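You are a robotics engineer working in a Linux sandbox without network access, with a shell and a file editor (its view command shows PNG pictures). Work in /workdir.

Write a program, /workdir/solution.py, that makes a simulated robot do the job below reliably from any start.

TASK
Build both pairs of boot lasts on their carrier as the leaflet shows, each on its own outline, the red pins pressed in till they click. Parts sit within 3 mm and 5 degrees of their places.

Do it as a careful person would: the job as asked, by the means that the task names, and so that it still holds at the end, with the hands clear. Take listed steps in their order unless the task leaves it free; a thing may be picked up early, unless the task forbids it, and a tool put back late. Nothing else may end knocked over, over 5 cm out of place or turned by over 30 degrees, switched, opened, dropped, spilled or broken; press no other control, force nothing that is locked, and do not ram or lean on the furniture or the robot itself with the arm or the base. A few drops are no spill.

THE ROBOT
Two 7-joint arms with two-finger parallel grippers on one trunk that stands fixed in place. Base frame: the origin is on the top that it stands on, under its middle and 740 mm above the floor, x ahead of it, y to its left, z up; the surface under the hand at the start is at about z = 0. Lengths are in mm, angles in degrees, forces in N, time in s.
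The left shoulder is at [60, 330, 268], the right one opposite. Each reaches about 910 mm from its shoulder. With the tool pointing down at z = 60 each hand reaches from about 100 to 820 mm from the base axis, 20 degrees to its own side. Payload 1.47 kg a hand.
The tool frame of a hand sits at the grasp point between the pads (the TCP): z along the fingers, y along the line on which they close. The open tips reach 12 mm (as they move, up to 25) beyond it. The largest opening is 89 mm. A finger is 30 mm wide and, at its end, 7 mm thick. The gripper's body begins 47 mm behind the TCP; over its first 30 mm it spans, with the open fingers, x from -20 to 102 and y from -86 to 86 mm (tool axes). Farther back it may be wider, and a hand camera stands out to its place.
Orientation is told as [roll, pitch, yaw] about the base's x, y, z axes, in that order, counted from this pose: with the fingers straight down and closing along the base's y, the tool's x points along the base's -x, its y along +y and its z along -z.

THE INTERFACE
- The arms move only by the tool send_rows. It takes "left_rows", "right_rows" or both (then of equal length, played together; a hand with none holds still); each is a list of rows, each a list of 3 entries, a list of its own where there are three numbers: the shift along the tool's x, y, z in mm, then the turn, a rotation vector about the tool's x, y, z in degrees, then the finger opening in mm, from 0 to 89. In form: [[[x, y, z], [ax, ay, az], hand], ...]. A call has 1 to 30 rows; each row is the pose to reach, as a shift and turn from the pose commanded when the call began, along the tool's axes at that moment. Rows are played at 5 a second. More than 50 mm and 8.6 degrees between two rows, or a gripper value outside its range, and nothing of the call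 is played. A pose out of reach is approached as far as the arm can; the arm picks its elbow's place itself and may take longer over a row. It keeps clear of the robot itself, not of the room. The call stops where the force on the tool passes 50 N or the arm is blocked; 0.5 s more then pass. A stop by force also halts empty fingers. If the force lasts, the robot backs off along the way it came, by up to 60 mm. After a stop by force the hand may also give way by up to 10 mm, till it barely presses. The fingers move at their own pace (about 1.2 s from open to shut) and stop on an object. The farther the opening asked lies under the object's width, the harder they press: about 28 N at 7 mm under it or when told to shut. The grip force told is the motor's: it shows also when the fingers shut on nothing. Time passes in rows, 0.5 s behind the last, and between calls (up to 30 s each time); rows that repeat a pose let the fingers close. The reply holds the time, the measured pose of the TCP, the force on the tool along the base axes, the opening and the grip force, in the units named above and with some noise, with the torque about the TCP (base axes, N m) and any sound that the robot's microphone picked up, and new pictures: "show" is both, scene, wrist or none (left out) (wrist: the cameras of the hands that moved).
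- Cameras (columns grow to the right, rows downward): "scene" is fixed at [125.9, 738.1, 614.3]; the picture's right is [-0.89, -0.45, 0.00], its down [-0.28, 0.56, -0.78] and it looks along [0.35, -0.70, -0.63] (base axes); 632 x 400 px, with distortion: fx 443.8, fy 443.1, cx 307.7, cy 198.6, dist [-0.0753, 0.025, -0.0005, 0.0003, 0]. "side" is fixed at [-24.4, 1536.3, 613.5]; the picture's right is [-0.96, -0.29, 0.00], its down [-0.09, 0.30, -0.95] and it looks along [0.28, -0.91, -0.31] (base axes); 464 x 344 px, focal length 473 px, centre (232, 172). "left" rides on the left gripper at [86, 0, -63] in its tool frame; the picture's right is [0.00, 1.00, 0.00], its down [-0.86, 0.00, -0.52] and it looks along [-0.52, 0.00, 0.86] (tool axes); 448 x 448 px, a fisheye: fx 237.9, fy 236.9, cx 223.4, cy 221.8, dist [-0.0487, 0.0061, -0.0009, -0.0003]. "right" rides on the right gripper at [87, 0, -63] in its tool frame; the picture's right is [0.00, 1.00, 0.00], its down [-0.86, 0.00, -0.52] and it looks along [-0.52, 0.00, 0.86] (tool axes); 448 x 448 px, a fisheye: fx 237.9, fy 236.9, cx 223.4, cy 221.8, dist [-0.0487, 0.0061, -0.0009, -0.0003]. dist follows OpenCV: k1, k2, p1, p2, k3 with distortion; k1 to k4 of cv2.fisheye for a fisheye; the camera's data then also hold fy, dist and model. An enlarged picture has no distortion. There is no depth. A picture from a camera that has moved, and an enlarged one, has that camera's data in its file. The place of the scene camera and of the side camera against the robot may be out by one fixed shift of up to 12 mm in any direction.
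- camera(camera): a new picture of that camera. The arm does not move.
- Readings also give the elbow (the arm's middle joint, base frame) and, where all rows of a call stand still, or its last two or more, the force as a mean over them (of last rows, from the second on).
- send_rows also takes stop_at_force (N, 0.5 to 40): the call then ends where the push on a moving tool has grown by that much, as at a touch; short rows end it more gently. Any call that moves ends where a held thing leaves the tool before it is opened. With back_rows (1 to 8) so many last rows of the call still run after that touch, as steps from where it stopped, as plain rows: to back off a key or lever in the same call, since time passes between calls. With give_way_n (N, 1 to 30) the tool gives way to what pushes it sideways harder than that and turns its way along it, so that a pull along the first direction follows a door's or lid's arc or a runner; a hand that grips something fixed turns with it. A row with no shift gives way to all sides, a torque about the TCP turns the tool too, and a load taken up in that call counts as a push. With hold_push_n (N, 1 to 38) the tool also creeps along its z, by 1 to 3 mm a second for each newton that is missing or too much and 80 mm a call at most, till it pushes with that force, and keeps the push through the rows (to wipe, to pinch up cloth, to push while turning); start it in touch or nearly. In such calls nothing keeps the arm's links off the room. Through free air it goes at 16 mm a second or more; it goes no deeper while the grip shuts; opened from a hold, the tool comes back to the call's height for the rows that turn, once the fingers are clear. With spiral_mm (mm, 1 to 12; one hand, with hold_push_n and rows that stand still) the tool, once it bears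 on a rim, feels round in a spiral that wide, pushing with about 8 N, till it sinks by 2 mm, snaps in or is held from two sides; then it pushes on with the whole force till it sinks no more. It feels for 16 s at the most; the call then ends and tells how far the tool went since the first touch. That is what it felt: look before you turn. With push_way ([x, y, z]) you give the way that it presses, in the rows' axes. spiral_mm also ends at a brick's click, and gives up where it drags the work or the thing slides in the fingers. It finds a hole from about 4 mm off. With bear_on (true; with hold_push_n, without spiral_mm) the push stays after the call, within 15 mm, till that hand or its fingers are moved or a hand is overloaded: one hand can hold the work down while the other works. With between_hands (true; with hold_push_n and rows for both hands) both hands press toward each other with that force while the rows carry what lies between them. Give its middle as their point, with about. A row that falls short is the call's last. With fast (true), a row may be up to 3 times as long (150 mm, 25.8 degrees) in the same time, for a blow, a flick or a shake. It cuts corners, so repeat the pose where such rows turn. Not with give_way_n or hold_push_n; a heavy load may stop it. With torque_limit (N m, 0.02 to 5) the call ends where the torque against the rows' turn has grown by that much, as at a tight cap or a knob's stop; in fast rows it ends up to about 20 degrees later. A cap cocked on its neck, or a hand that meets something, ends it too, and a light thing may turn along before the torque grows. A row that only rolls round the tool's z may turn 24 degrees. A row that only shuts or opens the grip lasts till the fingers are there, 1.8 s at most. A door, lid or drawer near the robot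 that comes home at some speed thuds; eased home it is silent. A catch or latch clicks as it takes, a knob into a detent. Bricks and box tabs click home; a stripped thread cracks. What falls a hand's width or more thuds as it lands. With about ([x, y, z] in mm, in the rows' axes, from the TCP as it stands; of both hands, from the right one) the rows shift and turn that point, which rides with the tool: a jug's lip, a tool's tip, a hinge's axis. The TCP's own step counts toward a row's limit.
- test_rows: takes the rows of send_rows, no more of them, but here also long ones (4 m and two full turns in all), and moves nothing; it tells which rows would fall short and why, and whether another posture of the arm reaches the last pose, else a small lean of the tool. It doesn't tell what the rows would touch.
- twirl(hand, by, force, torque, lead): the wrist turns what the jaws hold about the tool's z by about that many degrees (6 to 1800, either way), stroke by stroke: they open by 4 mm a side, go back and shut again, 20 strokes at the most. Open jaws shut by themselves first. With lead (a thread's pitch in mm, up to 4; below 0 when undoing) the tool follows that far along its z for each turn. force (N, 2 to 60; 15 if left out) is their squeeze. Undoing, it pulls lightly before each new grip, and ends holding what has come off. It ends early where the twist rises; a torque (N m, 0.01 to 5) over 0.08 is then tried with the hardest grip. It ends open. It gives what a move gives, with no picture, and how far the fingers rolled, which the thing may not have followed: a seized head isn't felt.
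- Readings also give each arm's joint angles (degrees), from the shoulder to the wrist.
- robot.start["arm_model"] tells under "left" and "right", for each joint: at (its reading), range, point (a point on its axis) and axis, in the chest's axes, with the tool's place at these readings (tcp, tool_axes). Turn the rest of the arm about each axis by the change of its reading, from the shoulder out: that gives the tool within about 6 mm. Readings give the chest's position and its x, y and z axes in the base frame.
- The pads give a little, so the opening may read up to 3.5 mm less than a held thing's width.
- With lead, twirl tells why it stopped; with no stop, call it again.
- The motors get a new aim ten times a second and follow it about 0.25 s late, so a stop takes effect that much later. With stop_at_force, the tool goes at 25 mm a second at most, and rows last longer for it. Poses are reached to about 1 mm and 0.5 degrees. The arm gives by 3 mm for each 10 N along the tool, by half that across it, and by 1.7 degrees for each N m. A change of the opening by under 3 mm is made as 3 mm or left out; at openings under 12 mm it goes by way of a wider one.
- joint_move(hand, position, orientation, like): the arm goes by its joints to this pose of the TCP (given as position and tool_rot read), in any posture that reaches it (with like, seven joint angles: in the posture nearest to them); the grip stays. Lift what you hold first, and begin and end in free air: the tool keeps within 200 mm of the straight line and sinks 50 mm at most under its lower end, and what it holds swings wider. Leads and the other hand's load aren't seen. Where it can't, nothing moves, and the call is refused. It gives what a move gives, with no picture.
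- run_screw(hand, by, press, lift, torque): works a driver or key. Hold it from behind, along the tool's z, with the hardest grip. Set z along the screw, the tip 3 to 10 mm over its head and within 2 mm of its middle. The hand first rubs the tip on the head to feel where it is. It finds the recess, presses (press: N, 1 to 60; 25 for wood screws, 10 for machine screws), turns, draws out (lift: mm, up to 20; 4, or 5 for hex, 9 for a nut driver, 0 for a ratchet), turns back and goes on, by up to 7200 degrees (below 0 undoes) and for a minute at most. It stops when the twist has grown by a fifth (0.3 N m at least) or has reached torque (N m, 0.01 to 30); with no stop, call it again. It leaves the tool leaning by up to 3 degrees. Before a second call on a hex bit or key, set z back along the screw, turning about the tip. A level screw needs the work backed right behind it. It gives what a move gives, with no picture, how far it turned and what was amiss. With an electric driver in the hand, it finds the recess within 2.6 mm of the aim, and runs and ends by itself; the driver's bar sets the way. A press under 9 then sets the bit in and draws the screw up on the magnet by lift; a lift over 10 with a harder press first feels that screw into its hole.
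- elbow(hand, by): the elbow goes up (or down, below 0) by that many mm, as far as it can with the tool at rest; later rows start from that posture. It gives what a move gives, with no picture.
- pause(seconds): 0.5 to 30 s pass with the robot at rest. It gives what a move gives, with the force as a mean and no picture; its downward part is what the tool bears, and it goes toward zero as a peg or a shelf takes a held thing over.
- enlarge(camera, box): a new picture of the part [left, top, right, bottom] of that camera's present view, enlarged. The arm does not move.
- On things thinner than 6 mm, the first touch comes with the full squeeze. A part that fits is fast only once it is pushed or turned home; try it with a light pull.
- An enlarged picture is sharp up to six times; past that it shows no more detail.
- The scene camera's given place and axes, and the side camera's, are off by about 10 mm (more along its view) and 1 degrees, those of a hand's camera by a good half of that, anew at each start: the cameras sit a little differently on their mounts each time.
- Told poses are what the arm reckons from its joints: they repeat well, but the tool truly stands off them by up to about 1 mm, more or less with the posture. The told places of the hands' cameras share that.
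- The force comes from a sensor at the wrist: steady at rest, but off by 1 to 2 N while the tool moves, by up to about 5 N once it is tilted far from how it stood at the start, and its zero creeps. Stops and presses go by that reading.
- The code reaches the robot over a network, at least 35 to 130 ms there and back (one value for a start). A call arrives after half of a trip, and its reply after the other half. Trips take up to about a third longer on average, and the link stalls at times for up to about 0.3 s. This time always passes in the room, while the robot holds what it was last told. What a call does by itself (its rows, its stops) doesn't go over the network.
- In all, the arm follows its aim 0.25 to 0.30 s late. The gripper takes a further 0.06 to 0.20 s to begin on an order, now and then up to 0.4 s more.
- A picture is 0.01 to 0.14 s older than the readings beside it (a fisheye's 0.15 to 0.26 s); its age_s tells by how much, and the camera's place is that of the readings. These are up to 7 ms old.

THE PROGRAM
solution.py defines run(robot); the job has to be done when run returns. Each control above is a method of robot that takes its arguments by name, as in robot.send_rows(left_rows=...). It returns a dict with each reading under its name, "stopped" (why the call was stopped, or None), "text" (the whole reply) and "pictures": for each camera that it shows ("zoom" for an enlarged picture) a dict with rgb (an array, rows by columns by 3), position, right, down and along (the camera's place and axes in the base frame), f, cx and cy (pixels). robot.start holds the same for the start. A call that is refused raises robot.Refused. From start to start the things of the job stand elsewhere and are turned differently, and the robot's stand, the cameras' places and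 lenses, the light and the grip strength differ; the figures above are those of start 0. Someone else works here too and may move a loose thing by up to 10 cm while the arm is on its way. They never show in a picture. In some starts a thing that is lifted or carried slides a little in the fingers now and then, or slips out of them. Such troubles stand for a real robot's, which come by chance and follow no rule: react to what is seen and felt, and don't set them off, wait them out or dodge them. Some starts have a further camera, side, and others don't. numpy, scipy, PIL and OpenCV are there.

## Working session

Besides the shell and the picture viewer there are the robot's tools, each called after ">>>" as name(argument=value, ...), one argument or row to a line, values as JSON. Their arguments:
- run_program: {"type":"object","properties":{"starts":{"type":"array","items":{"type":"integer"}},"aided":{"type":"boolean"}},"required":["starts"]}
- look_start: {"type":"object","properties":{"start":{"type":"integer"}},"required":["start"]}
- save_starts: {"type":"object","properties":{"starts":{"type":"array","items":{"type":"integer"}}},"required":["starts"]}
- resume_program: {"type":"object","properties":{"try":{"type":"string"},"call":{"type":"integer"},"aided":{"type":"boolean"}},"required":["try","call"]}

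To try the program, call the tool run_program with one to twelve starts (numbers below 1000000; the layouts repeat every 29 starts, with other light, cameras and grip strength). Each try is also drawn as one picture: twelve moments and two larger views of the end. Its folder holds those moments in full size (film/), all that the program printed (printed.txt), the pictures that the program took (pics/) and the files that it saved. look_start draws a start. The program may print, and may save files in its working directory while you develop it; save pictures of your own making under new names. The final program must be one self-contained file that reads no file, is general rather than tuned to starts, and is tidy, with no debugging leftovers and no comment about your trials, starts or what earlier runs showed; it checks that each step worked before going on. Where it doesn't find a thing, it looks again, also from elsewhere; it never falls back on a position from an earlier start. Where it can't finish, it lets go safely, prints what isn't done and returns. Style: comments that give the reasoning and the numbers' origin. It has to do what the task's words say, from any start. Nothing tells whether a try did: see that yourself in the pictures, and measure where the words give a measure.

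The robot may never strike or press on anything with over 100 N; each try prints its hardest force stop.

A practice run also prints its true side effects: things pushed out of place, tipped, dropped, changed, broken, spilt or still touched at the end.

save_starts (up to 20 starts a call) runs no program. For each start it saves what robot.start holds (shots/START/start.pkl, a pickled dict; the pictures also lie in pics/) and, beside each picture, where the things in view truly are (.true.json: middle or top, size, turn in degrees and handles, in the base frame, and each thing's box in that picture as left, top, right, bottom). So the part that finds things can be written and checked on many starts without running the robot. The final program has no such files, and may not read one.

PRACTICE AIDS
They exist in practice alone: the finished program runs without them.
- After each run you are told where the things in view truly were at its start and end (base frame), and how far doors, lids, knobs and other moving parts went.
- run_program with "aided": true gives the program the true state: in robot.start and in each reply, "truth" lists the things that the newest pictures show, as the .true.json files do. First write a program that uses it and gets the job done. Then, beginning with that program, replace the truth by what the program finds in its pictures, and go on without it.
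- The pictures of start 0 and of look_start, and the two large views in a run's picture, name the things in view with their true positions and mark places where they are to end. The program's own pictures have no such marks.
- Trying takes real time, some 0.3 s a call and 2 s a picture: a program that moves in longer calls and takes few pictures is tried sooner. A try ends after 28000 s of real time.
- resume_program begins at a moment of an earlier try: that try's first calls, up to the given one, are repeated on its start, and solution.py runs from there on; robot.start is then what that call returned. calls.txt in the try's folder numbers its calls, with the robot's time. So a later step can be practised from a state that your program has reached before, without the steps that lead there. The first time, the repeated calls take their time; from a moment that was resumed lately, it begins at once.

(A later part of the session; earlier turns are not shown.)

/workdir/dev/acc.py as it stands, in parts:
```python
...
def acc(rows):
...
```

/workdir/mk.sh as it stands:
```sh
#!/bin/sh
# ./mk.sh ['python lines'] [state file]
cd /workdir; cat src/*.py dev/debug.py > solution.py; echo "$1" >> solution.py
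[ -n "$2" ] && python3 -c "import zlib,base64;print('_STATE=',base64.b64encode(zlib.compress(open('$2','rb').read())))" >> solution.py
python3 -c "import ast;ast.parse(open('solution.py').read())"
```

>>> run_program(
  starts=[419501,622611,838215,30803,503084,209330,816040,661403,523499,100395],
)

```text
start 419501: the program ran to its end; ended at 810 s after 444 calls; force stops 0; side effects: none; picture: runs/049_start419501/film.png
truly, at the start (base frame, mm): last carrier middle [408.0, 19.0, 14.0], turned -80.0 degrees; yellow heel piece middle [440.0, 365.0, 42.0], turned 15.0 degrees; yellow left forepart middle [318.0, -258.0, 25.0], turned 14.0 degrees; yellow instep block middle [362.0, 243.0, 27.0], turned 15.0 degrees; yellow heel piece middle [540.0, -211.0, 42.0], turned 9.0 degrees; yellow right forepart middle [217.0, 323.0, 25.0], turned 10.0 degrees; yellow instep block middle [462.0, -336.0, 27.0], turned 9.0 degrees; blue heel piece middle [458.0, 262.0, 42.0], turned 13.0 degrees; blue left forepart middle [347.0, -361.0, 26.0], turned 12.0 degrees; blue instep block middle [341.0, 347.0, 27.0], turned 13.0 degrees; blue heel piece middle [558.0, -315.0, 42.0], turned 8.0 degrees; blue right forepart middle [245.0, 220.0, 26.0], turned 9.0 degrees; blue instep block middle [442.0, -232.0, 27.0], turned 8.0 degrees; red lock pin middle [311.0, 287.0, 28.0], turned 102.0 degrees; red lock pin middle [399.0, 305.0, 28.0], turned 102.0 degrees; red lock pin middle [411.0, -293.0, 28.0], turned 101.0 degrees
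truly, at the end (base frame, mm): last carrier middle [408.0, 19.0, 14.0], turned -80.0 degrees; yellow heel piece middle [345.0, 130.0, 49.0], turned 11.0 degrees; yellow left forepart middle [415.0, 142.0, 32.0], turned 10.0 degrees; yellow instep block middle [390.0, 138.0, 64.0], turned 10.0 degrees; yellow heel piece middle [358.0, 51.0, 49.0], turned 10.0 degrees; yellow right forepart middle [427.0, 65.0, 32.0], turned 10.0 degrees; yellow instep block middle [402.0, 59.0, 64.0], turned 10.0 degrees; blue heel piece middle [383.0, -107.0, 49.0], turned 10.0 degrees; blue left forepart middle [448.0, -16.0, 34.0], turned 10.0 degrees; blue instep block middle [430.0, -99.0, 64.0], turned 10.0 degrees; blue heel piece middle [369.0, -28.0, 49.0], turned 10.0 degrees; blue right forepart middle [462.0, -91.0, 34.0], turned 10.0 degrees; blue instep block middle [415.0, -20.0, 64.0], turned 11.0 degrees; red lock pin middle [438.0, -97.0, 52.0], turned 112.0 degrees; red lock pin middle [398.0, 140.0, 52.0], turned 112.0 degrees; red lock pin middle [424.0, -19.0, 52.0], turned 141.0 degrees

start 622611: the program ran to its end; ended at 826 s after 442 calls; force stops 0; side effects: none; picture: runs/049_start622611/film.png
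truly, at the start (base frame, mm): last carrier middle [386.0, 26.0, 14.0], turned -92.0 degrees; yellow heel piece middle [497.0, 347.0, 42.0], turned 1.0 degrees; yellow left forepart middle [243.0, -215.0, 25.0], turned -2.0 degrees; yellow instep block middle [392.0, 247.0, 27.0], turned 1.0 degrees; yellow heel piece middle [469.0, -231.0, 42.0], turned -7.0 degrees; yellow right forepart middle [270.0, 360.0, 25.0], turned -4.0 degrees; yellow instep block middle [360.0, -330.0, 27.0], turned -7.0 degrees; blue heel piece middle [489.0, 243.0, 42.0], turned -1.0 degrees; blue left forepart middle [242.0, -323.0, 26.0], turned -4.0 degrees; blue instep block middle [396.0, 353.0, 27.0], turned -1.0 degrees; blue heel piece middle [458.0, -335.0, 42.0], turned -8.0 degrees; blue right forepart middle [273.0, 254.0, 26.0], turned -5.0 degrees; blue instep block middle [369.0, -224.0, 27.0], turned -8.0 degrees; red lock pin middle [353.0, 302.0, 28.0], turned 88.0 degrees; red lock pin middle [443.0, 299.0, 28.0], turned 88.0 degrees; red lock pin middle [323.0, -274.0, 28.0], turned 85.0 degrees
truly, at the end (base frame, mm): last carrier middle [386.0, 26.0, 14.0], turned -92.0 degrees; yellow heel piece middle [348.0, 147.0, 49.0], turned -3.0 degrees; yellow left forepart middle [418.0, 142.0, 32.0], turned -3.0 degrees; yellow instep block middle [392.0, 145.0, 64.0], turned -3.0 degrees; yellow heel piece middle [344.0, 68.0, 49.0], turned -3.0 degrees; yellow right forepart middle [414.0, 66.0, 32.0], turned -2.0 degrees; yellow instep block middle [389.0, 66.0, 64.0], turned -2.0 degrees; blue heel piece middle [335.0, -92.0, 49.0], turned -2.0 degrees; blue left forepart middle [418.0, -17.0, 34.0], turned -2.0 degrees; blue instep block middle [382.0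, -93.0, 64.0], turned -2.0 degrees; blue heel piece middle [338.0, -12.0, 49.0], turned -2.0 degrees; blue right forepart middle [414.0, -93.0, 34.0], turned -2.0 degrees; blue instep block middle [385.0, -13.0, 64.0], turned -2.0 degrees; red lock pin middle [397.0, 65.0, 52.0], turned 85.0 degrees; red lock pin middle [401.0, 144.0, 52.0], turned 55.0 degrees; red lock pin middle [390.0, -94.0, 52.0], turned 83.0 degrees

start 838215: the program ran to its end; ended at 833 s after 442 calls; force stops 0; side effects: none; picture: runs/049_start838215/film.png
truly, at the start (base frame, mm): last carrier middle [290.0, -4.0, 14.0], turned -177.0 degrees; yellow heel piece middle [494.0, 356.0, 42.0], turned 4.0 degrees; yellow left forepart middle [267.0, -204.0, 25.0], turned 5.0 degrees; yellow instep block middle [395.0, 251.0, 27.0], turned 4.0 degrees; yellow heel piece middle [494.0, -192.0, 42.0], turned 0.0 degrees; yellow right forepart middle [267.0, 356.0, 25.0], turned -1.0 degrees; yellow instep block middle [398.0, -303.0, 27.0], turned 0.0 degrees; blue heel piece middle [493.0, 251.0, 42.0], turned 2.0 degrees; blue left forepart middle [280.0, -310.0, 26.0], turned 3.0 degrees; blue instep block middle [394.0, 357.0, 27.0], turned 2.0 degrees; blue heel piece middle [496.0, -297.0, 42.0], turned -1.0 degrees; blue right forepart middle [276.0, 251.0, 26.0], turned -2.0 degrees; blue instep block middle [394.0, -197.0, 27.0], turned -1.0 degrees; red lock pin middle [353.0, 304.0, 28.0], turned 91.0 degrees; red lock pin middle [443.0, 305.0, 28.0], turned 91.0 degrees; red lock pin middle [354.0, -252.0, 28.0], turned 92.0 degrees
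truly, at the end (base frame, mm): last carrier middle [290.0, -3.0, 14.0], turned -177.0 degrees; yellow heel piece middle [329.0, 41.0, 49.0], turned -89.0 degrees; yellow left forepart middle [409.0, -25.0, 32.0], turned -88.0 degrees; yellow instep block middle [410.0, 1.0, 64.0], turned -87.0 degrees; yellow heel piece middle [408.0, 45.0, 49.0], turned -88.0 degrees; yellow right forepart middle [333.0, -29.0, 32.0], turned -87.0 degrees; yellow instep block middle [330.0, -3.0, 64.0], turned -87.0 degrees; blue heel piece middle [249.0, 40.0, 49.0], turned -88.0 degrees; blue left forepart middle [249.0, -40.0, 34.0], turned -88.0 degrees; blue instep block middle [170.0, -9.0, 64.0], turned -88.0 degrees; blue heel piece middle [169.0, 38.0, 49.0], turned -87.0 degrees; blue right forepart middle [173.0, -42.0, 34.0], turned -88.0 degrees; blue instep block middle [250.0, -7.0, 64.0], turned -87.0 degrees; red lock pin middle [170.0, -18.0, 52.0], turned 2.0 degrees; red lock pin middle [410.0, -8.0, 52.0], turned -27.0 degrees; red lock pin middle [251.0, -16.0, 52.0], turned 5.0 degrees

start 30803: the program ran to its end; ended at 833 s after 462 calls; force stops 0; side effects: none; picture: runs/049_start30803/film.png
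truly, at the start (base frame, mm): last carrier middle [395.0, -18.0, 14.0], turned -83.0 degrees; yellow heel piece middle [452.0, 316.0, 42.0], turned 10.0 degrees; yellow left forepart middle [287.0, -269.0, 25.0], turned 4.0 degrees; yellow instep block middle [364.0, 201.0, 27.0], turned 10.0 degrees; yellow heel piece middle [514.0, -262.0, 42.0], turned -1.0 degrees; yellow right forepart middle [226.0, 292.0, 25.0], turned 5.0 degrees; yellow instep block middle [415.0, -372.0, 27.0], turned -1.0 degrees; blue heel piece middle [461.0, 213.0, 42.0], turned 8.0 degrees; blue left forepart middle [297.0, -376.0, 26.0], turned 2.0 degrees; blue instep block middle [351.0, 307.0, 27.0], turned 8.0 degrees; blue heel piece middle [513.0, -367.0, 42.0], turned -2.0 degrees; blue right forepart middle [246.0, 188.0, 26.0], turned 4.0 degrees; blue instep block middle [414.0, -266.0, 27.0], turned -2.0 degrees; red lock pin middle [317.0, 249.0, 28.0], turned 97.0 degrees; red lock pin middle [406.0, 260.0, 28.0], turned 97.0 degrees; red lock pin middle [373.0, -320.0, 28.0], turned 91.0 degrees
truly, at the end (base frame, mm): last carrier middle [395.0, -18.0, 14.0], turned -83.0 degrees; yellow heel piece middle [337.0, 95.0, 49.0], turned 7.0 degrees; yellow left forepart middle [407.0, 103.0, 32.0], turned 7.0 degrees; yellow instep block middle [382.0, 101.0, 64.0], turned 7.0 degrees; yellow heel piece middle [347.0, 16.0, 49.0], turned 7.0 degrees; yellow right forepart middle [416.0, 26.0, 32.0], turned 7.0 degrees; yellow instep block middle [391.0, 22.0, 64.0], turned 7.0 degrees; blue heel piece middle [364.0, -143.0, 49.0], turned 7.0 degrees; blue left forepart middle [434.0, -55.0, 34.0], turned 8.0 degrees; blue instep block middle [410.0, -137.0,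 64.0], turned 7.0 degrees; blue heel piece middle [354.0, -64.0, 49.0], turned 7.0 degrees; blue right forepart middle [442.0, -131.0, 34.0], turned 7.0 degrees; blue instep block middle [401.0, -57.0, 64.0], turned 8.0 degrees; red lock pin middle [418.0, -136.0, 52.0], turned 105.0 degrees; red lock pin middle [390.0, 102.0, 52.0], turned 75.0 degrees; red lock pin middle [410.0, -56.0, 52.0], turned 106.0 degrees

start 503084: the program ran to its end; ended at 870 s after 451 calls; force stops 1, the hardest at 50 N; side effects: none; picture: runs/049_start503084/film.png
truly, at the start (base frame, mm): last carrier middle [415.0, -7.0, 14.0], turned -80.0 degrees; yellow heel piece middle [452.0, 330.0, 42.0], turned 13.0 degrees; yellow left forepart middle [311.0, -282.0, 25.0], turned 18.0 degrees; yellow instep block middle [372.0, 210.0, 27.0], turned 13.0 degrees; yellow heel piece middle [530.0, -222.0, 42.0], turned 13.0 degrees; yellow right forepart middle [228.0, 293.0, 25.0], turned 8.0 degrees; yellow instep block middle [460.0, -351.0, 27.0], turned 13.0 degrees; blue heel piece middle [468.0, 227.0, 42.0], turned 11.0 degrees; blue left forepart middle [346.0, -383.0, 26.0], turned 16.0 degrees; blue instep block middle [353.0, 315.0, 27.0], turned 11.0 degrees; blue heel piece middle [554.0, -324.0, 42.0], turned 12.0 degrees; blue right forepart middle [254.0, 190.0, 26.0], turned 7.0 degrees; blue instep block middle [433.0, -249.0, 27.0], turned 12.0 degrees; red lock pin middle [321.0, 255.0, 28.0], turned 100.0 degrees; red lock pin middle [410.0, 272.0, 28.0], turned 100.0 degrees; red lock pin middle [407.0, -311.0, 28.0], turned 105.0 degrees
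truly, at the end (base frame, mm): last carrier middle [415.0, -7.0, 14.0], turned -80.0 degrees; yellow heel piece middle [350.0, 104.0, 49.0], turned 10.0 degrees; yellow left forepart middle [419.0, 115.0, 32.0], turned 10.0 degrees; yellow instep block middle [394.0, 112.0, 64.0], turned 10.0 degrees; yellow heel piece middle [365.0, 24.0, 49.0], turned 10.0 degrees; yellow right forepart middle [433.0, 38.0, 32.0], turned 10.0 degrees; yellow instep block middle [408.0, 32.0, 64.0], turned 10.0 degrees; blue heel piece middle [391.0, -134.0, 49.0], turned 10.0 degrees; blue left forepart middle [455.0, -42.0, 34.0], turned 11.0 degrees; blue instep block middle [437.0, -126.0, 64.0], turned 10.0 degrees; blue heel piece middle [376.0, -55.0, 49.0], turned 11.0 degrees; blue right forepart middle [469.0, -117.0, 34.0], turned 10.0 degrees; blue instep block middle [423.0, -45.0, 64.0], turned 11.0 degrees; red lock pin middle [446.0, -124.0, 52.0], turned -70.0 degrees; red lock pin middle [403.0, 113.0, 52.0], turned 81.0 degrees; red lock pin middle [431.0, -44.0, 52.0], turned 110.0 degrees

start 209330: the program ran to its end; ended at 876 s after 442 calls; force stops 0; side effects: none; picture: runs/049_start209330/film.png
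truly, at the start (base frame, mm): last carrier middle [317.0, -29.0, 14.0], turned 11.0 degrees; yellow heel piece middle [465.0, 314.0, 42.0], turned 12.0 degrees; yellow left forepart middle [315.0, -280.0, 25.0], turned 12.0 degrees; yellow instep block middle [382.0, 196.0, 27.0], turned 12.0 degrees; yellow heel piece middle [539.0, -243.0, 42.0], turned 7.0 degrees; yellow right forepart middle [240.0, 281.0, 25.0], turned 7.0 degrees; yellow instep block middle [456.0, -365.0, 27.0], turned 7.0 degrees; blue heel piece middle [478.0, 211.0, 42.0], turned 10.0 degrees; blue left forepart middle [339.0, -385.0, 26.0], turned 10.0 degrees; blue instep block middle [365.0, 301.0, 27.0], turned 10.0 degrees; blue heel piece middle [552.0, -347.0, 42.0], turned 6.0 degrees; blue right forepart middle [264.0, 178.0, 26.0], turned 6.0 degrees; blue instep block middle [440.0, -260.0, 27.0], turned 6.0 degrees; red lock pin middle [332.0, 242.0, 28.0], turned 99.0 degrees; red lock pin middle [421.0, 256.0, 28.0], turned 99.0 degrees; red lock pin middle [407.0, -319.0, 28.0], turned 99.0 degrees
truly, at the end (base frame, mm): last carrier middle [317.0, -29.0, 14.0], turned 11.0 degrees; yellow heel piece middle [286.0, -80.0, 49.0], turned 101.0 degrees; yellow left forepart middle [196.0, -26.0, 32.0], turned 101.0 degrees; yellow instep block middle [199.0, -52.0, 64.0], turned 101.0 degrees; yellow heel piece middle [207.0, -95.0, 49.0], turned 101.0 degrees; yellow right forepart middle [271.0, -11.0, 32.0], turned 101.0 degrees; yellow instep block middle [277.0, -36.0, 64.0], turned 101.0 degrees; blue heel piece middle [444.0, -52.0, 49.0], turned 101.0 degrees; blue left forepart middle [352.0, 12.0, 34.0], turned 101.0 degrees; blue instep block middle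 [435.0, -6.0, 64.0], turned 101.0 degrees; blue heel piece middle [365.0, -67.0, 49.0], turned 102.0 degrees; blue right forepart middle [426.0, 26.0, 34.0], turned 101.0 degrees; blue instep block middle [355.0, -21.0, 64.0], turned 102.0 degrees; red lock pin middle [433.0, 3.0, 52.0], turned -160.0 degrees; red lock pin middle [197.0, -43.0, 52.0], turned 171.0 degrees; red lock pin middle [354.0, -12.0, 52.0], turned -159.0 degrees

start 816040: the program ran to its end; ended at 838 s after 444 calls; force stops 0; side effects: none; picture: runs/049_start816040/film.png
truly, at the start (base frame, mm): last carrier middle [416.0, 34.0, 14.0], turned -80.0 degrees; yellow heel piece middle [453.0, 371.0, 42.0], turned 13.0 degrees; yellow left forepart middle [326.0, -248.0, 25.0], turned 14.0 degrees; yellow instep block middle [373.0, 251.0, 27.0], turned 13.0 degrees; yellow heel piece middle [548.0, -200.0, 42.0], turned 9.0 degrees; yellow right forepart middle [229.0, 334.0, 25.0], turned 8.0 degrees; yellow instep block middle [471.0, -326.0, 27.0], turned 9.0 degrees; blue heel piece middle [469.0, 268.0, 42.0], turned 11.0 degrees; blue left forepart middle [355.0, -351.0, 26.0], turned 12.0 degrees; blue instep block middle [354.0, 355.0, 27.0], turned 11.0 degrees; blue heel piece middle [566.0, -304.0, 42.0], turned 8.0 degrees; blue right forepart middle [256.0, 231.0, 26.0], turned 7.0 degrees; blue instep block middle [450.0, -222.0, 27.0], turned 8.0 degrees; red lock pin middle [323.0, 296.0, 28.0], turned 100.0 degrees; red lock pin middle [411.0, 312.0, 28.0], turned 100.0 degrees; red lock pin middle [420.0, -282.0, 28.0], turned 101.0 degrees
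truly, at the end (base frame, mm): last carrier middle [416.0, 34.0, 14.0], turned -80.0 degrees; yellow heel piece middle [352.0, 143.0, 49.0], turned 11.0 degrees; yellow left forepart middle [421.0, 155.0, 32.0], turned 11.0 degrees; yellow instep block middle [396.0, 152.0, 64.0], turned 11.0 degrees; yellow heel piece middle [366.0, 65.0, 49.0], turned 10.0 degrees; yellow right forepart middle [435.0, 79.0, 32.0], turned 10.0 degrees; yellow instep block middle [410.0, 73.0, 64.0], turned 10.0 degrees; blue heel piece middle [392.0, -93.0, 49.0], turned 10.0 degrees; blue left forepart middle [457.0, -3.0, 34.0], turned 10.0 degrees; blue instep block middle [439.0, -85.0, 64.0], turned 11.0 degrees; blue heel piece middle [378.0, -15.0, 49.0], turned 10.0 degrees; blue right forepart middle [470.0, -77.0, 34.0], turned 11.0 degrees; blue instep block middle [424.0, -7.0, 64.0], turned 10.0 degrees; red lock pin middle [419.0, 75.0, 52.0], turned 111.0 degrees; red lock pin middle [404.0, 154.0, 52.0], turned 111.0 degrees; red lock pin middle [447.0, -83.0, 52.0], turned 142.0 degrees

start 661403: the program ran to its end; ended at 881 s after 439 calls; force stops 0; side effects: none; picture: runs/049_start661403/film.png
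truly, at the start (base frame, mm): last carrier middle [395.0, 71.0, 14.0], turned 160.0 degrees; yellow heel piece middle [580.0, 361.0, 42.0], turned -5.0 degrees; yellow left forepart middle [268.0, -157.0, 25.0], turned -10.0 degrees; yellow instep block middle [466.0, 272.0, 27.0], turned -5.0 degrees; yellow heel piece middle [490.0, -206.0, 42.0], turned -15.0 degrees; yellow right forepart middle [355.0, 395.0, 25.0], turned -10.0 degrees; yellow instep block middle [367.0, -288.0, 27.0], turned -15.0 degrees; blue heel piece middle [563.0, 258.0, 42.0], turned -7.0 degrees; blue left forepart middle [252.0, -264.0, 26.0], turned -12.0 degrees; blue instep block middle [480.0, 377.0, 27.0], turned -7.0 degrees; blue heel piece middle [463.0, -308.0, 42.0], turned -16.0 degrees; blue right forepart middle [348.0, 289.0, 26.0], turned -11.0 degrees; blue instep block middle [391.0, -185.0, 27.0], turned -16.0 degrees; red lock pin middle [432.0, 330.0, 28.0], turned 82.0 degrees; red lock pin middle [522.0, 319.0, 28.0], turned 82.0 degrees; red lock pin middle [339.0, -227.0, 28.0], turned 77.0 degrees
truly, at the end (base frame, mm): last carrier middle [395.0, 72.0, 14.0], turned 160.0 degrees; yellow heel piece middle [523.0, 71.0, 49.0], turned -110.0 degrees; yellow left forepart middle [497.0, 5.0, 32.0], turned -110.0 degrees; yellow instep block middle [508.0, 29.0, 64.0], turned -110.0 degrees; yellow heel piece middle [447.0, 99.0, 49.0], turned -111.0 degrees; yellow right forepart middle [424.0, 31.0, 32.0], turned -109.0 degrees; yellow instep block middle [431.0, 57.0, 64.0], turned -110.0 degrees; blue heel piece middle [373.0, 129.0, 49.0], turned -110.0 degrees; blue left forepart middle [344.0, 55.0, 34.0], turned -110.0 degrees; blue instep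 block middle [357.0, 85.0, 64.0], turned -110.0 degrees; blue heel piece middle [298.0, 157.0, 49.0], turned -110.0 degrees; blue right forepart middle [274.0, 81.0, 34.0], turned -110.0 degrees; blue instep block middle [282.0, 113.0, 64.0], turned -110.0 degrees; red lock pin middle [354.0, 77.0, 52.0], turned -28.0 degrees; red lock pin middle [428.0, 48.0, 52.0], turned -178.0 degrees; red lock pin middle [279.0, 104.0, 52.0], turned -33.0 degrees

start 523499: the program ran to its end; ended at 787 s after 434 calls; force stops 0; side effects: none; picture: runs/049_start523499/film.png
truly, at the start (base frame, mm): last carrier middle [411.0, 22.0, 14.0], turned -80.0 degrees; yellow heel piece middle [449.0, 359.0, 42.0], turned 13.0 degrees; yellow left forepart middle [311.0, -260.0, 25.0], turned 18.0 degrees; yellow instep block middle [368.0, 239.0, 27.0], turned 13.0 degrees; yellow heel piece middle [529.0, -198.0, 42.0], turned 13.0 degrees; yellow right forepart middle [225.0, 322.0, 25.0], turned 8.0 degrees; yellow instep block middle [460.0, -328.0, 27.0], turned 13.0 degrees; blue heel piece middle [464.0, 256.0, 42.0], turned 11.0 degrees; blue left forepart middle [347.0, -361.0, 26.0], turned 16.0 degrees; blue instep block middle [349.0, 344.0, 27.0], turned 11.0 degrees; blue heel piece middle [554.0, -300.0, 42.0], turned 12.0 degrees; blue right forepart middle [250.0, 219.0, 26.0], turned 7.0 degrees; blue instep block middle [432.0, -226.0, 27.0], turned 12.0 degrees; red lock pin middle [318.0, 284.0, 28.0], turned 100.0 degrees; red lock pin middle [406.0, 300.0, 28.0], turned 100.0 degrees; red lock pin middle [407.0, -288.0, 28.0], turned 105.0 degrees
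truly, at the end (base frame, mm): last carrier middle [411.0, 22.0, 14.0], turned -80.0 degrees; yellow heel piece middle [347.0, 132.0, 49.0], turned 10.0 degrees; yellow left forepart middle [416.0, 142.0, 32.0], turned 9.0 degrees; yellow instep block middle [391.0, 139.0, 64.0], turned 9.0 degrees; yellow heel piece middle [361.0, 53.0, 49.0], turned 10.0 degrees; yellow right forepart middle [430.0, 67.0, 32.0], turned 10.0 degrees; yellow instep block middle [405.0, 60.0, 64.0], turned 9.0 degrees; blue heel piece middle [386.0, -105.0, 49.0], turned 10.0 degrees; blue left forepart middle [451.0, -14.0, 34.0], turned 10.0 degrees; blue instep block middle [433.0, -96.0, 64.0], turned 11.0 degrees; blue heel piece middle [372.0, -26.0, 49.0], turned 10.0 degrees; blue right forepart middle [464.0, -88.0, 34.0], turned 10.0 degrees; blue instep block middle [419.0, -17.0, 64.0], turned 10.0 degrees; red lock pin middle [413.0, 62.0, 52.0], turned 110.0 degrees; red lock pin middle [399.0, 140.0, 52.0], turned 110.0 degrees; red lock pin middle [441.0, -95.0, 52.0], turned 146.0 degrees

start 100395: the program ran to its end; ended at 872 s after 476 calls; force stops 1, the hardest at 50 N; side effects: none; picture: runs/049_start100395/film.png
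truly, at the start (base frame, mm): last carrier middle [387.0, -121.0, 14.0], turned -103.0 degrees; yellow heel piece middle [553.0, 175.0, 42.0], turned -10.0 degrees; yellow left forepart middle [204.0, -323.0, 25.0], turned -10.0 degrees; yellow instep block middle [432.0, 96.0, 27.0], turned -10.0 degrees; yellow heel piece middle [425.0, -372.0, 42.0], turned -15.0 degrees; yellow right forepart middle [333.0, 228.0, 25.0], turned -15.0 degrees; yellow instep block middle [303.0, -454.0, 27.0], turned -15.0 degrees; blue heel piece middle [527.0, 74.0, 42.0], turned -12.0 degrees; blue left forepart middle [187.0, -429.0, 26.0], turned -12.0 degrees; blue instep block middle [456.0, 199.0, 27.0], turned -12.0 degrees; blue heel piece middle [399.0, -474.0, 42.0], turned -16.0 degrees; blue right forepart middle [316.0, 123.0, 26.0], turned -16.0 degrees; blue instep block middle [327.0, -351.0, 27.0], turned -16.0 degrees; red lock pin middle [404.0, 157.0, 28.0], turned 77.0 degrees; red lock pin middle [491.0, 137.0, 28.0], turned 77.0 degrees; red lock pin middle [275.0, -393.0, 28.0], turned 77.0 degrees
truly, at the end (base frame, mm): last carrier middle [387.0, -121.0, 14.0], turned -103.0 degrees; yellow heel piece middle [353.0, -72.0, 49.0], turned -12.0 degrees; yellow left forepart middle [439.0, -12.0, 32.0], turned -13.0 degrees; yellow instep block middle [414.0, -5.0, 64.0], turned -13.0 degrees; yellow heel piece middle [371.0, 5.0, 49.0], turned -13.0 degrees; yellow right forepart middle [422.0, -86.0, 32.0], turned -12.0 degrees; yellow instep block middle [397.0, -82.0, 64.0], turned -12.0 degrees; blue heel piece middle [315.0, -228.0, 49.0], turned -12.0 degrees; blue left forepart middle [410.0, -170.0, 34.0], turned -13.0 degrees; blue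 instep block middle [362.0, -238.0, 64.0], turned -13.0 degrees; blue heel piece middle [333.0, -150.0, 49.0], turned -13.0 degrees; blue right forepart middle [394.0, -243.0, 34.0], turned -13.0 degrees; blue instep block middle [379.0, -161.0, 64.0], turned -13.0 degrees; red lock pin middle [387.0, -163.0, 52.0], turned -176.0 degrees; red lock pin middle [423.0, -7.0, 52.0], turned -25.0 degrees; red lock pin middle [370.0, -240.0, 52.0], turned 64.0 degrees
```

```bash
cd /workdir && ls runs/049_start100395 runs/049_start100395/film; ls runs/049_start100395/pics | tail -4; tail -22 runs/049_start100395/calls.txt | cut -c1-220; cat dev/acc.py | head -40; wc -c runs/049_*/printed.txt
```

```text
runs/049_start100395:
calls.txt
film
film.png
pics
printed.txt
solution.py

runs/049_start100395/film:
00_0s.png
01_27s.png
02_67s.png
03_94s.png
04_146s.png
05_194s.png
06_278s.png
07_346s.png
08_484s.png
09_606s.png
10_791s.png
11_872s.png
512_zoom.json
512_zoom.png
525_zoom.json
525_zoom.png
455 832.3 s enlarge
456 837.5 s send_rows
457 837.6 s enlarge
458 840.9 s send_rows
459 842.7 s send_rows
460 844.5 s send_rows
461 845.5 s send_rows
462 845.5 s enlarge
463 848.0 s send_rows
464 852.1 s send_rows
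465 853.7 s send_rows
466 855.2 s send_rows
467 856.9 s send_rows
468 858.5 s send_rows
469 860.1 s send_rows
470 861.7 s send_rows
471 863.3 s send_rows
472 865.2 s send_rows
473 866.9 s send_rows
474 867.9 s send_rows
475 867.9 s enlarge
476 871.9 s send_rows
from lib import *
# carrier x,y,yaw; 4 heels x,y; foreparts YL,YR,BL,BR x,y,yaw
def acc(rows):
    F=[SH['yellow'][2],SH['yellow'][3],SH['blue'][2],SH['blue'][3]]; H=[SH['yellow'][0]]*2+[SH['blue'][0]]*2
    for r in rows:
        r=np.array(r,float); c=pose((r[0],r[1],0),(0,0,r[2])); hs=np.c_[r[3:11].reshape(4,2),np.zeros(4)]
        nom=np.array([moved(s,h.centre) for s,h in zip(CAR.seats,H)]); hs=hs[np.argsort(moved(inv(c),hs)[:,0])]
        v=least_squares(lambda v:np.r_[(moved(c@pose((v[0],v[1],0),(0,0,v[2])),nom)-hs)[:,:2].ravel()/.45,v/.29],np.zeros(3)).x
        c=c@pose((v[0],v[1],0),(0,0,v[2])); o=[]
        for s,f,p in zip(CAR.seats,F,r[11:].reshape(4,3)):
            o.append(np.r_[(moved(inv(c@s),(p[0],p[1],0))-f.centre)[:2],wrapped(p[2]-heading(c@s))].round(1))
        print(*o)
if __name__=='__main__':
  acc([[386,26,-92,348,148,344,67,338,-13,334,-92,417,143,-2,414,66,-2,417,-19,-3,414,-94,-2],
[388,-43,-90,345,77,345,-3,343,-164,342,-84,415,75,-1,414,-2,0,422,-85,1,422,-162,0],
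[340,5,170,387,41,466,26,309,57,230,72,451,-42,-101,376,-28,-100,294,-21,-99,217,-7,-100],
[395,-33,-100,373,93,359,14,328,-143,342,-64,441,81,-10,429,4,-9,421,-81,-10,407,-155,-10],
[408,19,-80,345,130,359,51,382,-108,369,-29,414,139,9,427,66,11,448,-17,10,461,-91,10],
[323,-34,-163,349,19,425,42,272,-1,194,-24,444,-25,-74,372,-47,-73,292,-78,-73,219,-100,-73],
[401,-5,-94,365,118,360,38,346,-122,351,-42,435,112,-4,430,36,-4,431,-49,-3,426,-125,-4],
[404,-20,-96,372,104,364,25,346,-134,353,-55,442,96,-6,434,20,-5,433,-64,-5,425,-140,-6]])
0 runs/049_start100395/printed.txt
0 runs/049_start209330/printed.txt
0 runs/049_start30803/printed.txt
0 runs/049_start419501/printed.txt
0 runs/049_start503084/printed.txt
0 runs/049_start523499/printed.txt
0 runs/049_start622611/printed.txt
0 runs/049_start661403/printed.txt
0 runs/049_start816040/printed.txt
0 runs/049_start838215/printed.txt
0 total
```

View /workdir/runs/049_start100395/film.png

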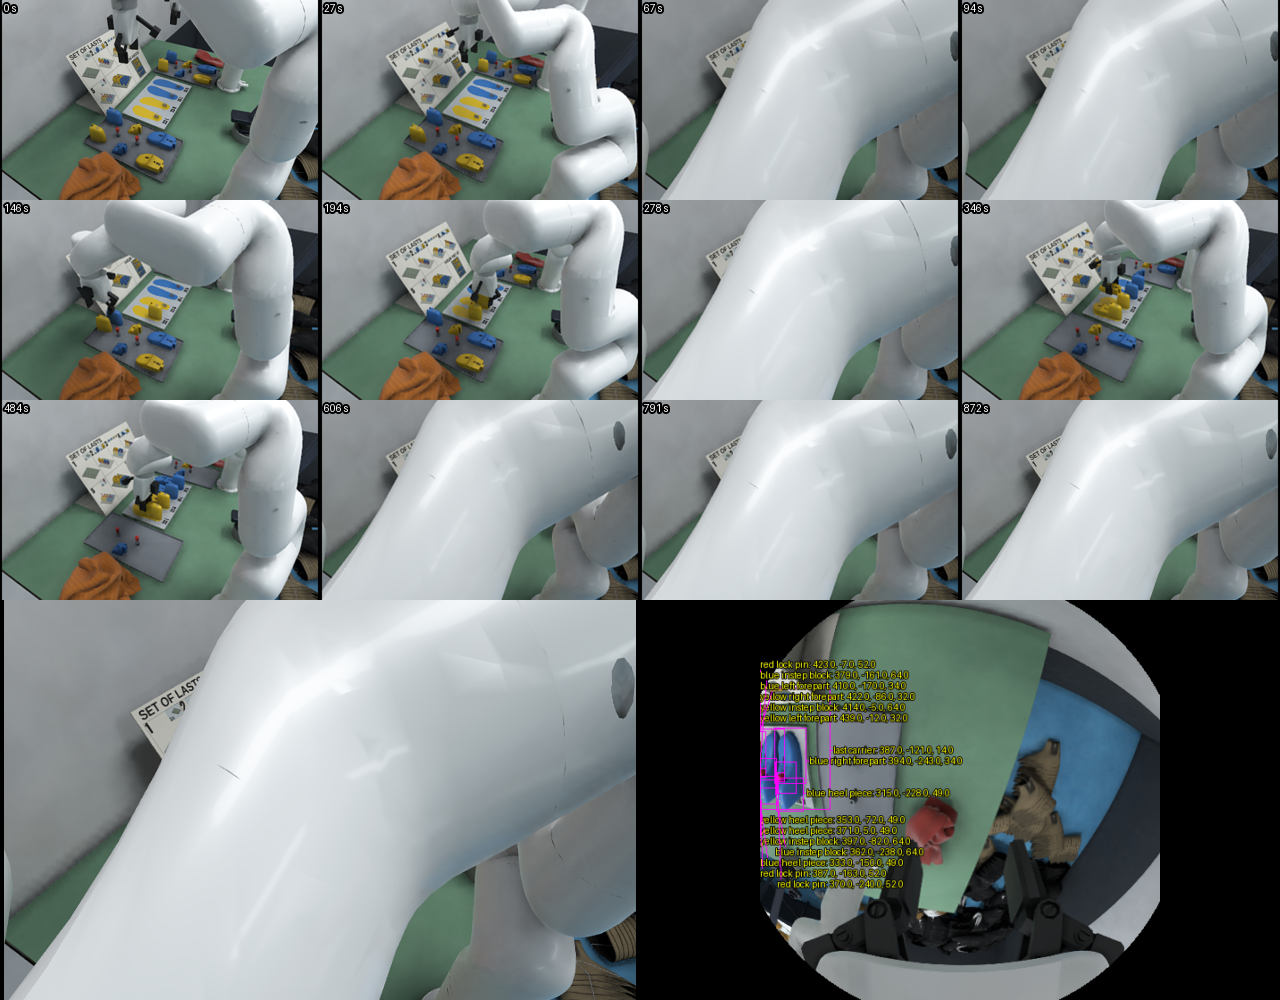

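```bash
cd /workdir && cat > dev/pinpics.py <<'EOF'
import sys,glob,cv2,numpy as np
cols=[]
for d in sys.argv[1:]:
    calls=[l.split()[3] for l in open(d+'/calls.txt') if l[0].isdigit()]
    z=sorted(glob.glob(d+'/pics/*_zoom.png'),key=lambda p:int(p.split('/')[-1].split('_')[0])); k=-1; run=0; got=[]
    for c in calls:
        if c=='enlarge':
            k+=1
            if run>=8: got.append(k)
        run=run+1 if c=='send_rows' else 0
    print(d,len(got),k+1==len(z),'glances',calls.count('camera'),'reach tests',calls.count('test_rows'))
    cols.append(np.vstack([cv2.resize(cv2.imread(z[i]),(140,170),interpolation=cv2.INTER_AREA) for i in ([got[0]]*4+got)[-4:]]))
cv2.imwrite('/tmp/pins.png',np.hstack(cols))
EOF
python3 dev/pinpics.py runs/049_*; cd dev; python3 -c "
from acc import *
acc([[408,19,-80,345,130,358,51,383,-107,369,-28,415,142,10,427,65,10,448,-16,10,462,-91,10],
[386,26,-92,348,147,344,68,335,-92,338,-12,418,142,-3,414,66,-2,418,-17,-2,414,-93,-2],
[290,-3,-177,329,41,408,45,249,40,169,38,409,-25,-88,333,-29,-87,249,-40,-88,173,-42,-88],
[395,-18,-83,337,95,347,16,364,-143,354,-64,407,103,7,416,26,7,434,-55,8,442,-131,7],
[415,-7,-80,350,104,365,24,391,-134,376,-55,419,115,10,433,38,10,455,-42,11,469,-117,10],
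[317,-29,11,286,-80,207,-95,444,-52,365,-67,196,-26,101,271,-11,101,352,12,101,426,26,101],
[416,34,-80,352,143,366,65,392,-93,378,-15,421,155,11,435,79,10,457,-3,10,470,-77,11],
[395,72,160,523,71,447,99,373,129,298,157,497,5,-110,424,31,-109,344,55,-110,274,81,-110],
[411,22,-80,347,132,361,53,386,-105,372,-26,416,142,9,430,67,10,451,-14,10,464,-88,10],
[387,-121,-103,353,-72,371,5,315,-228,333,-150,439,-12,-13,422,-86,-12,410,-170,-13,394,-243,-13]])"
```

```text
runs/049_start100395 4 True glances 18 reach tests 20
runs/049_start209330 4 True glances 12 reach tests 16
runs/049_start30803 4 True glances 15 reach tests 18
runs/049_start419501 4 True glances 15 reach tests 17
runs/049_start503084 5 True glances 15 reach tests 17
runs/049_start523499 4 True glances 13 reach tests 16
runs/049_start622611 4 True glances 13 reach tests 17
runs/049_start661403 4 True glances 11 reach tests 16
runs/049_start816040 4 True glances 13 reach tests 16
runs/049_start838215 4 True glances 11 reach tests 16
[1.8 1.4 0.1] [0.4 0.4 0.1] [0.4 0.6 0.1] [1.3 0.2 0.1]
[ 1.1 -1.2 -0.7] [ 0.1 -0.4  0.3] [0.6 0.4 0.3] [-0.4  0.2  0.3]
[ 0.4 -0.9 -0.5] [ 1.1 -0.1  0.5] [ 1.6 -1.  -0.5] [ 0.3 -1.  -0.5]
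[ 0.9  0.3 -0.2] [ 0.2 -0.3 -0.2] [1.  0.7 0.8] [-0.5  0.2 -0.2]
[-0.   0.9 -0.4] [-0.1 -0.5 -0.4] [0.2 0.4 0.6] [ 0.5  0.1 -0.4]
[ 0.2 -0.4 -0. ] [ 0.6  0.1 -0. ] [ 0.8 -0.3 -0. ] [ 0.4  0.4 -0. ]
[0.6 0.2 0.6] [ 0.6 -0.1 -0.4] [ 0.6 -1.2 -0.4] [ 0.1 -0.4  0.6]
[1.5 0.5 0.1] [ 2.2 -0.1  1.1] [0.3 0.1 0.1] [0.  1.4 0.1]
[ 0.1 -0.8 -1.1] [ 0.7 -0.2 -0.1] [ 0.3 -0.1 -0.1] [ 0.1  0.7 -0.1]
[ 0.6 -0.5 -0.2] [0.3 0.5 0.8] [ 0.3 -0.6 -0.2] [ 0.9  0.7 -0.2]
```

View /tmp/pins.png

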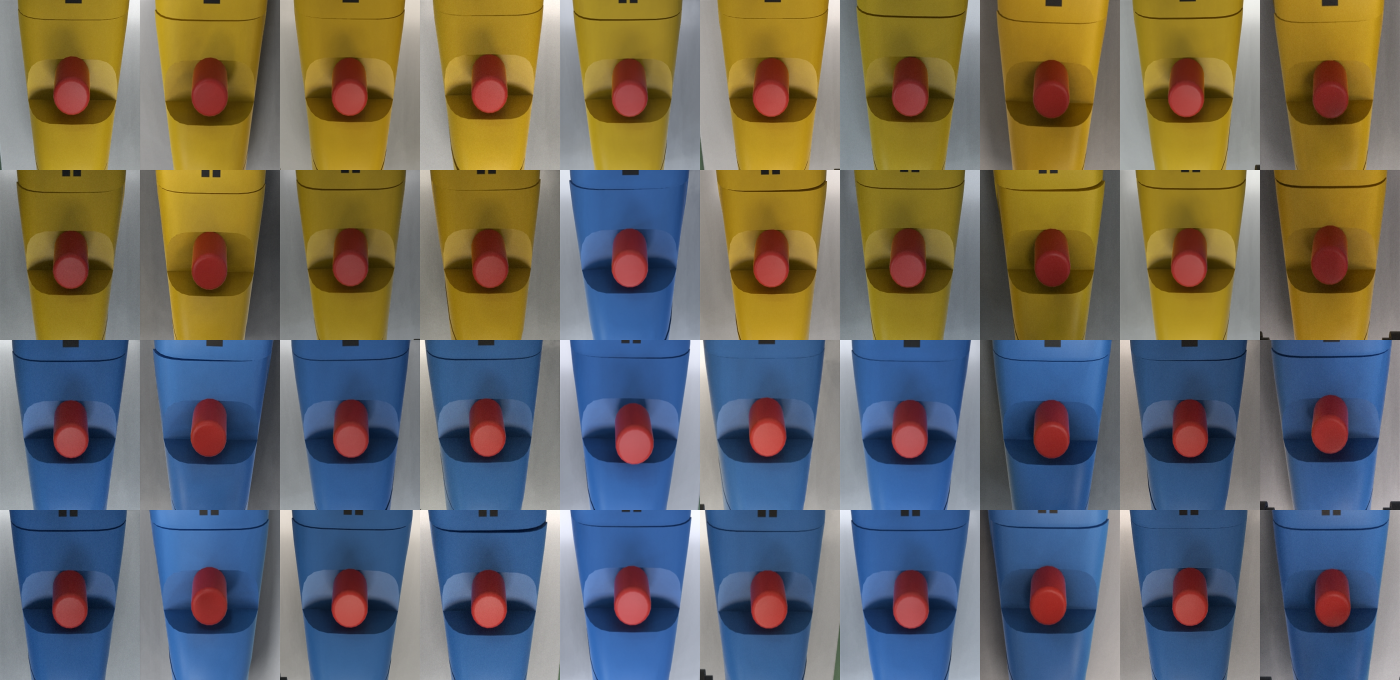

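```bash
cd /workdir && tail -42 runs/049_start503084/calls.txt | awk '{printf "%s:%s:%s ", $1,$2,substr($4,1,1)}'; ./mk.sh
```

```text
410:777.8:s 411:779.4:s 412:780.5:s 413:780.6:e 414:788.9:s 415:794.7:s 416:796.2:s 417:796.3:t 418:796.4:e 419:801.4:s 420:801.5:e 421:803.6:s 422:810.5:s 423:812.6:s 424:812.7:e 425:812.9:e 426:815.4:s 427:815.5:e 428:820.6:s 429:820.8:e 430:823.8:s 431:826.5:s 432:829.4:s 433:832.4:s 434:836.5:s 435:838.4:s 436:840.2:s 437:841.9:s 438:842.0:e 439:844.5:s 440:848.9:s 441:850.6:s 442:852.3:s 443:854.0:s 444:855.6:s 445:857.3:s 446:859.0:s 447:861.1:s 448:862.7:s 449:863.8:s 450:863.9:e 451:870.1:s 
```

>>> run_program(
  starts=[503084,100395],
)

```text
start 503084: the program ran to its end; ended at 905 s after 484 calls; force stops 1, the hardest at 50 N; side effects: none; picture: runs/050_start503084/film.png
truly, at the start (base frame, mm): last carrier middle [415.0, -7.0, 14.0], turned -80.0 degrees; yellow heel piece middle [452.0, 330.0, 42.0], turned 13.0 degrees; yellow left forepart middle [311.0, -282.0, 25.0], turned 18.0 degrees; yellow instep block middle [372.0, 210.0, 27.0], turned 13.0 degrees; yellow heel piece middle [530.0, -222.0, 42.0], turned 13.0 degrees; yellow right forepart middle [228.0, 293.0, 25.0], turned 8.0 degrees; yellow instep block middle [460.0, -351.0, 27.0], turned 13.0 degrees; blue heel piece middle [468.0, 227.0, 42.0], turned 11.0 degrees; blue left forepart middle [346.0, -383.0, 26.0], turned 16.0 degrees; blue instep block middle [353.0, 315.0, 27.0], turned 11.0 degrees; blue heel piece middle [554.0, -324.0, 42.0], turned 12.0 degrees; blue right forepart middle [254.0, 190.0, 26.0], turned 7.0 degrees; blue instep block middle [433.0, -249.0, 27.0], turned 12.0 degrees; red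 lock pin middle [321.0, 255.0, 28.0], turned 100.0 degrees; red lock pin middle [410.0, 272.0, 28.0], turned 100.0 degrees; red lock pin middle [407.0, -311.0, 28.0], turned 105.0 degrees
truly, at the end (base frame, mm): last carrier middle [415.0, -7.0, 14.0], turned -80.0 degrees; yellow heel piece middle [351.0, 103.0, 49.0], turned 10.0 degrees; yellow left forepart middle [420.0, 114.0, 32.0], turned 10.0 degrees; yellow instep block middle [395.0, 111.0, 64.0], turned 10.0 degrees; yellow heel piece middle [365.0, 25.0, 49.0], turned 10.0 degrees; yellow right forepart middle [433.0, 38.0, 32.0], turned 11.0 degrees; yellow instep block middle [408.0, 32.0, 64.0], turned 11.0 degrees; blue heel piece middle [391.0, -134.0, 49.0], turned 10.0 degrees; blue left forepart middle [455.0, -42.0, 34.0], turned 10.0 degrees; blue instep block middle [437.0, -125.0, 64.0], turned 10.0 degrees; blue heel piece middle [376.0, -54.0, 49.0], turned 11.0 degrees; blue right forepart middle [469.0, -118.0, 34.0], turned 10.0 degrees; blue instep block middle [423.0, -46.0, 64.0], turned 11.0 degrees; red lock pin middle [445.0, -124.0, 52.0], turned 109.0 degrees; red lock pin middle [403.0, 112.0, 52.0], turned 80.0 degrees; red lock pin middle [431.0, -44.0, 52.0], turned 112.0 degrees
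real 947 calls 484 sim 904.5

start 100395: the program ran to its end; ended at 878 s after 464 calls; force stops 0; side effects: none; picture: runs/050_start100395/film.png
truly, at the start (base frame, mm): last carrier middle [387.0, -121.0, 14.0], turned -103.0 degrees; yellow heel piece middle [553.0, 175.0, 42.0], turned -10.0 degrees; yellow left forepart middle [204.0, -323.0, 25.0], turned -10.0 degrees; yellow instep block middle [432.0, 96.0, 27.0], turned -10.0 degrees; yellow heel piece middle [425.0, -372.0, 42.0], turned -15.0 degrees; yellow right forepart middle [333.0, 228.0, 25.0], turned -15.0 degrees; yellow instep block middle [303.0, -454.0, 27.0], turned -15.0 degrees; blue heel piece middle [527.0, 74.0, 42.0], turned -12.0 degrees; blue left forepart middle [187.0, -429.0, 26.0], turned -12.0 degrees; blue instep block middle [456.0, 199.0, 27.0], turned -12.0 degrees; blue heel piece middle [399.0, -474.0, 42.0], turned -16.0 degrees; blue right forepart middle [316.0, 123.0, 26.0], turned -16.0 degrees; blue instep block middle [327.0, -351.0, 27.0], turned -16.0 degrees; red lock pin middle [404.0, 157.0, 28.0], turned 77.0 degrees; red lock pin middle [491.0, 137.0, 28.0], turned 77.0 degrees; red lock pin middle [275.0, -393.0, 28.0], turned 77.0 degrees
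truly, at the end (base frame, mm): last carrier middle [387.0, -121.0, 14.0], turned -103.0 degrees; yellow heel piece middle [354.0, -72.0, 49.0], turned -12.0 degrees; yellow left forepart middle [439.0, -12.0, 32.0], turned -13.0 degrees; yellow instep block middle [397.0, -82.0, 64.0], turned -13.0 degrees; yellow heel piece middle [371.0, 5.0, 49.0], turned -13.0 degrees; yellow right forepart middle [423.0, -87.0, 32.0], turned -13.0 degrees; yellow instep block middle [414.0, -4.0, 64.0], turned -13.0 degrees; blue heel piece middle [315.0, -228.0, 49.0], turned -12.0 degrees; blue left forepart middle [410.0, -170.0, 34.0], turned -13.0 degrees; blue instep block middle [362.0, -238.0, 64.0], turned -13.0 degrees; blue heel piece middle [333.0, -150.0, 49.0], turned -13.0 degrees; blue right forepart middle [394.0, -244.0, 34.0], turned -13.0 degrees; blue instep block middle [379.0, -161.0, 64.0], turned -12.0 degrees; red lock pin middle [370.0, -241.0, 52.0], turned -176.0 degrees; red lock pin middle [423.0, -6.0, 52.0], turned -25.0 degrees; red lock pin middle [387.0, -162.0, 52.0], turned 64.0 degrees
real 967 calls 464 sim 878.4
```

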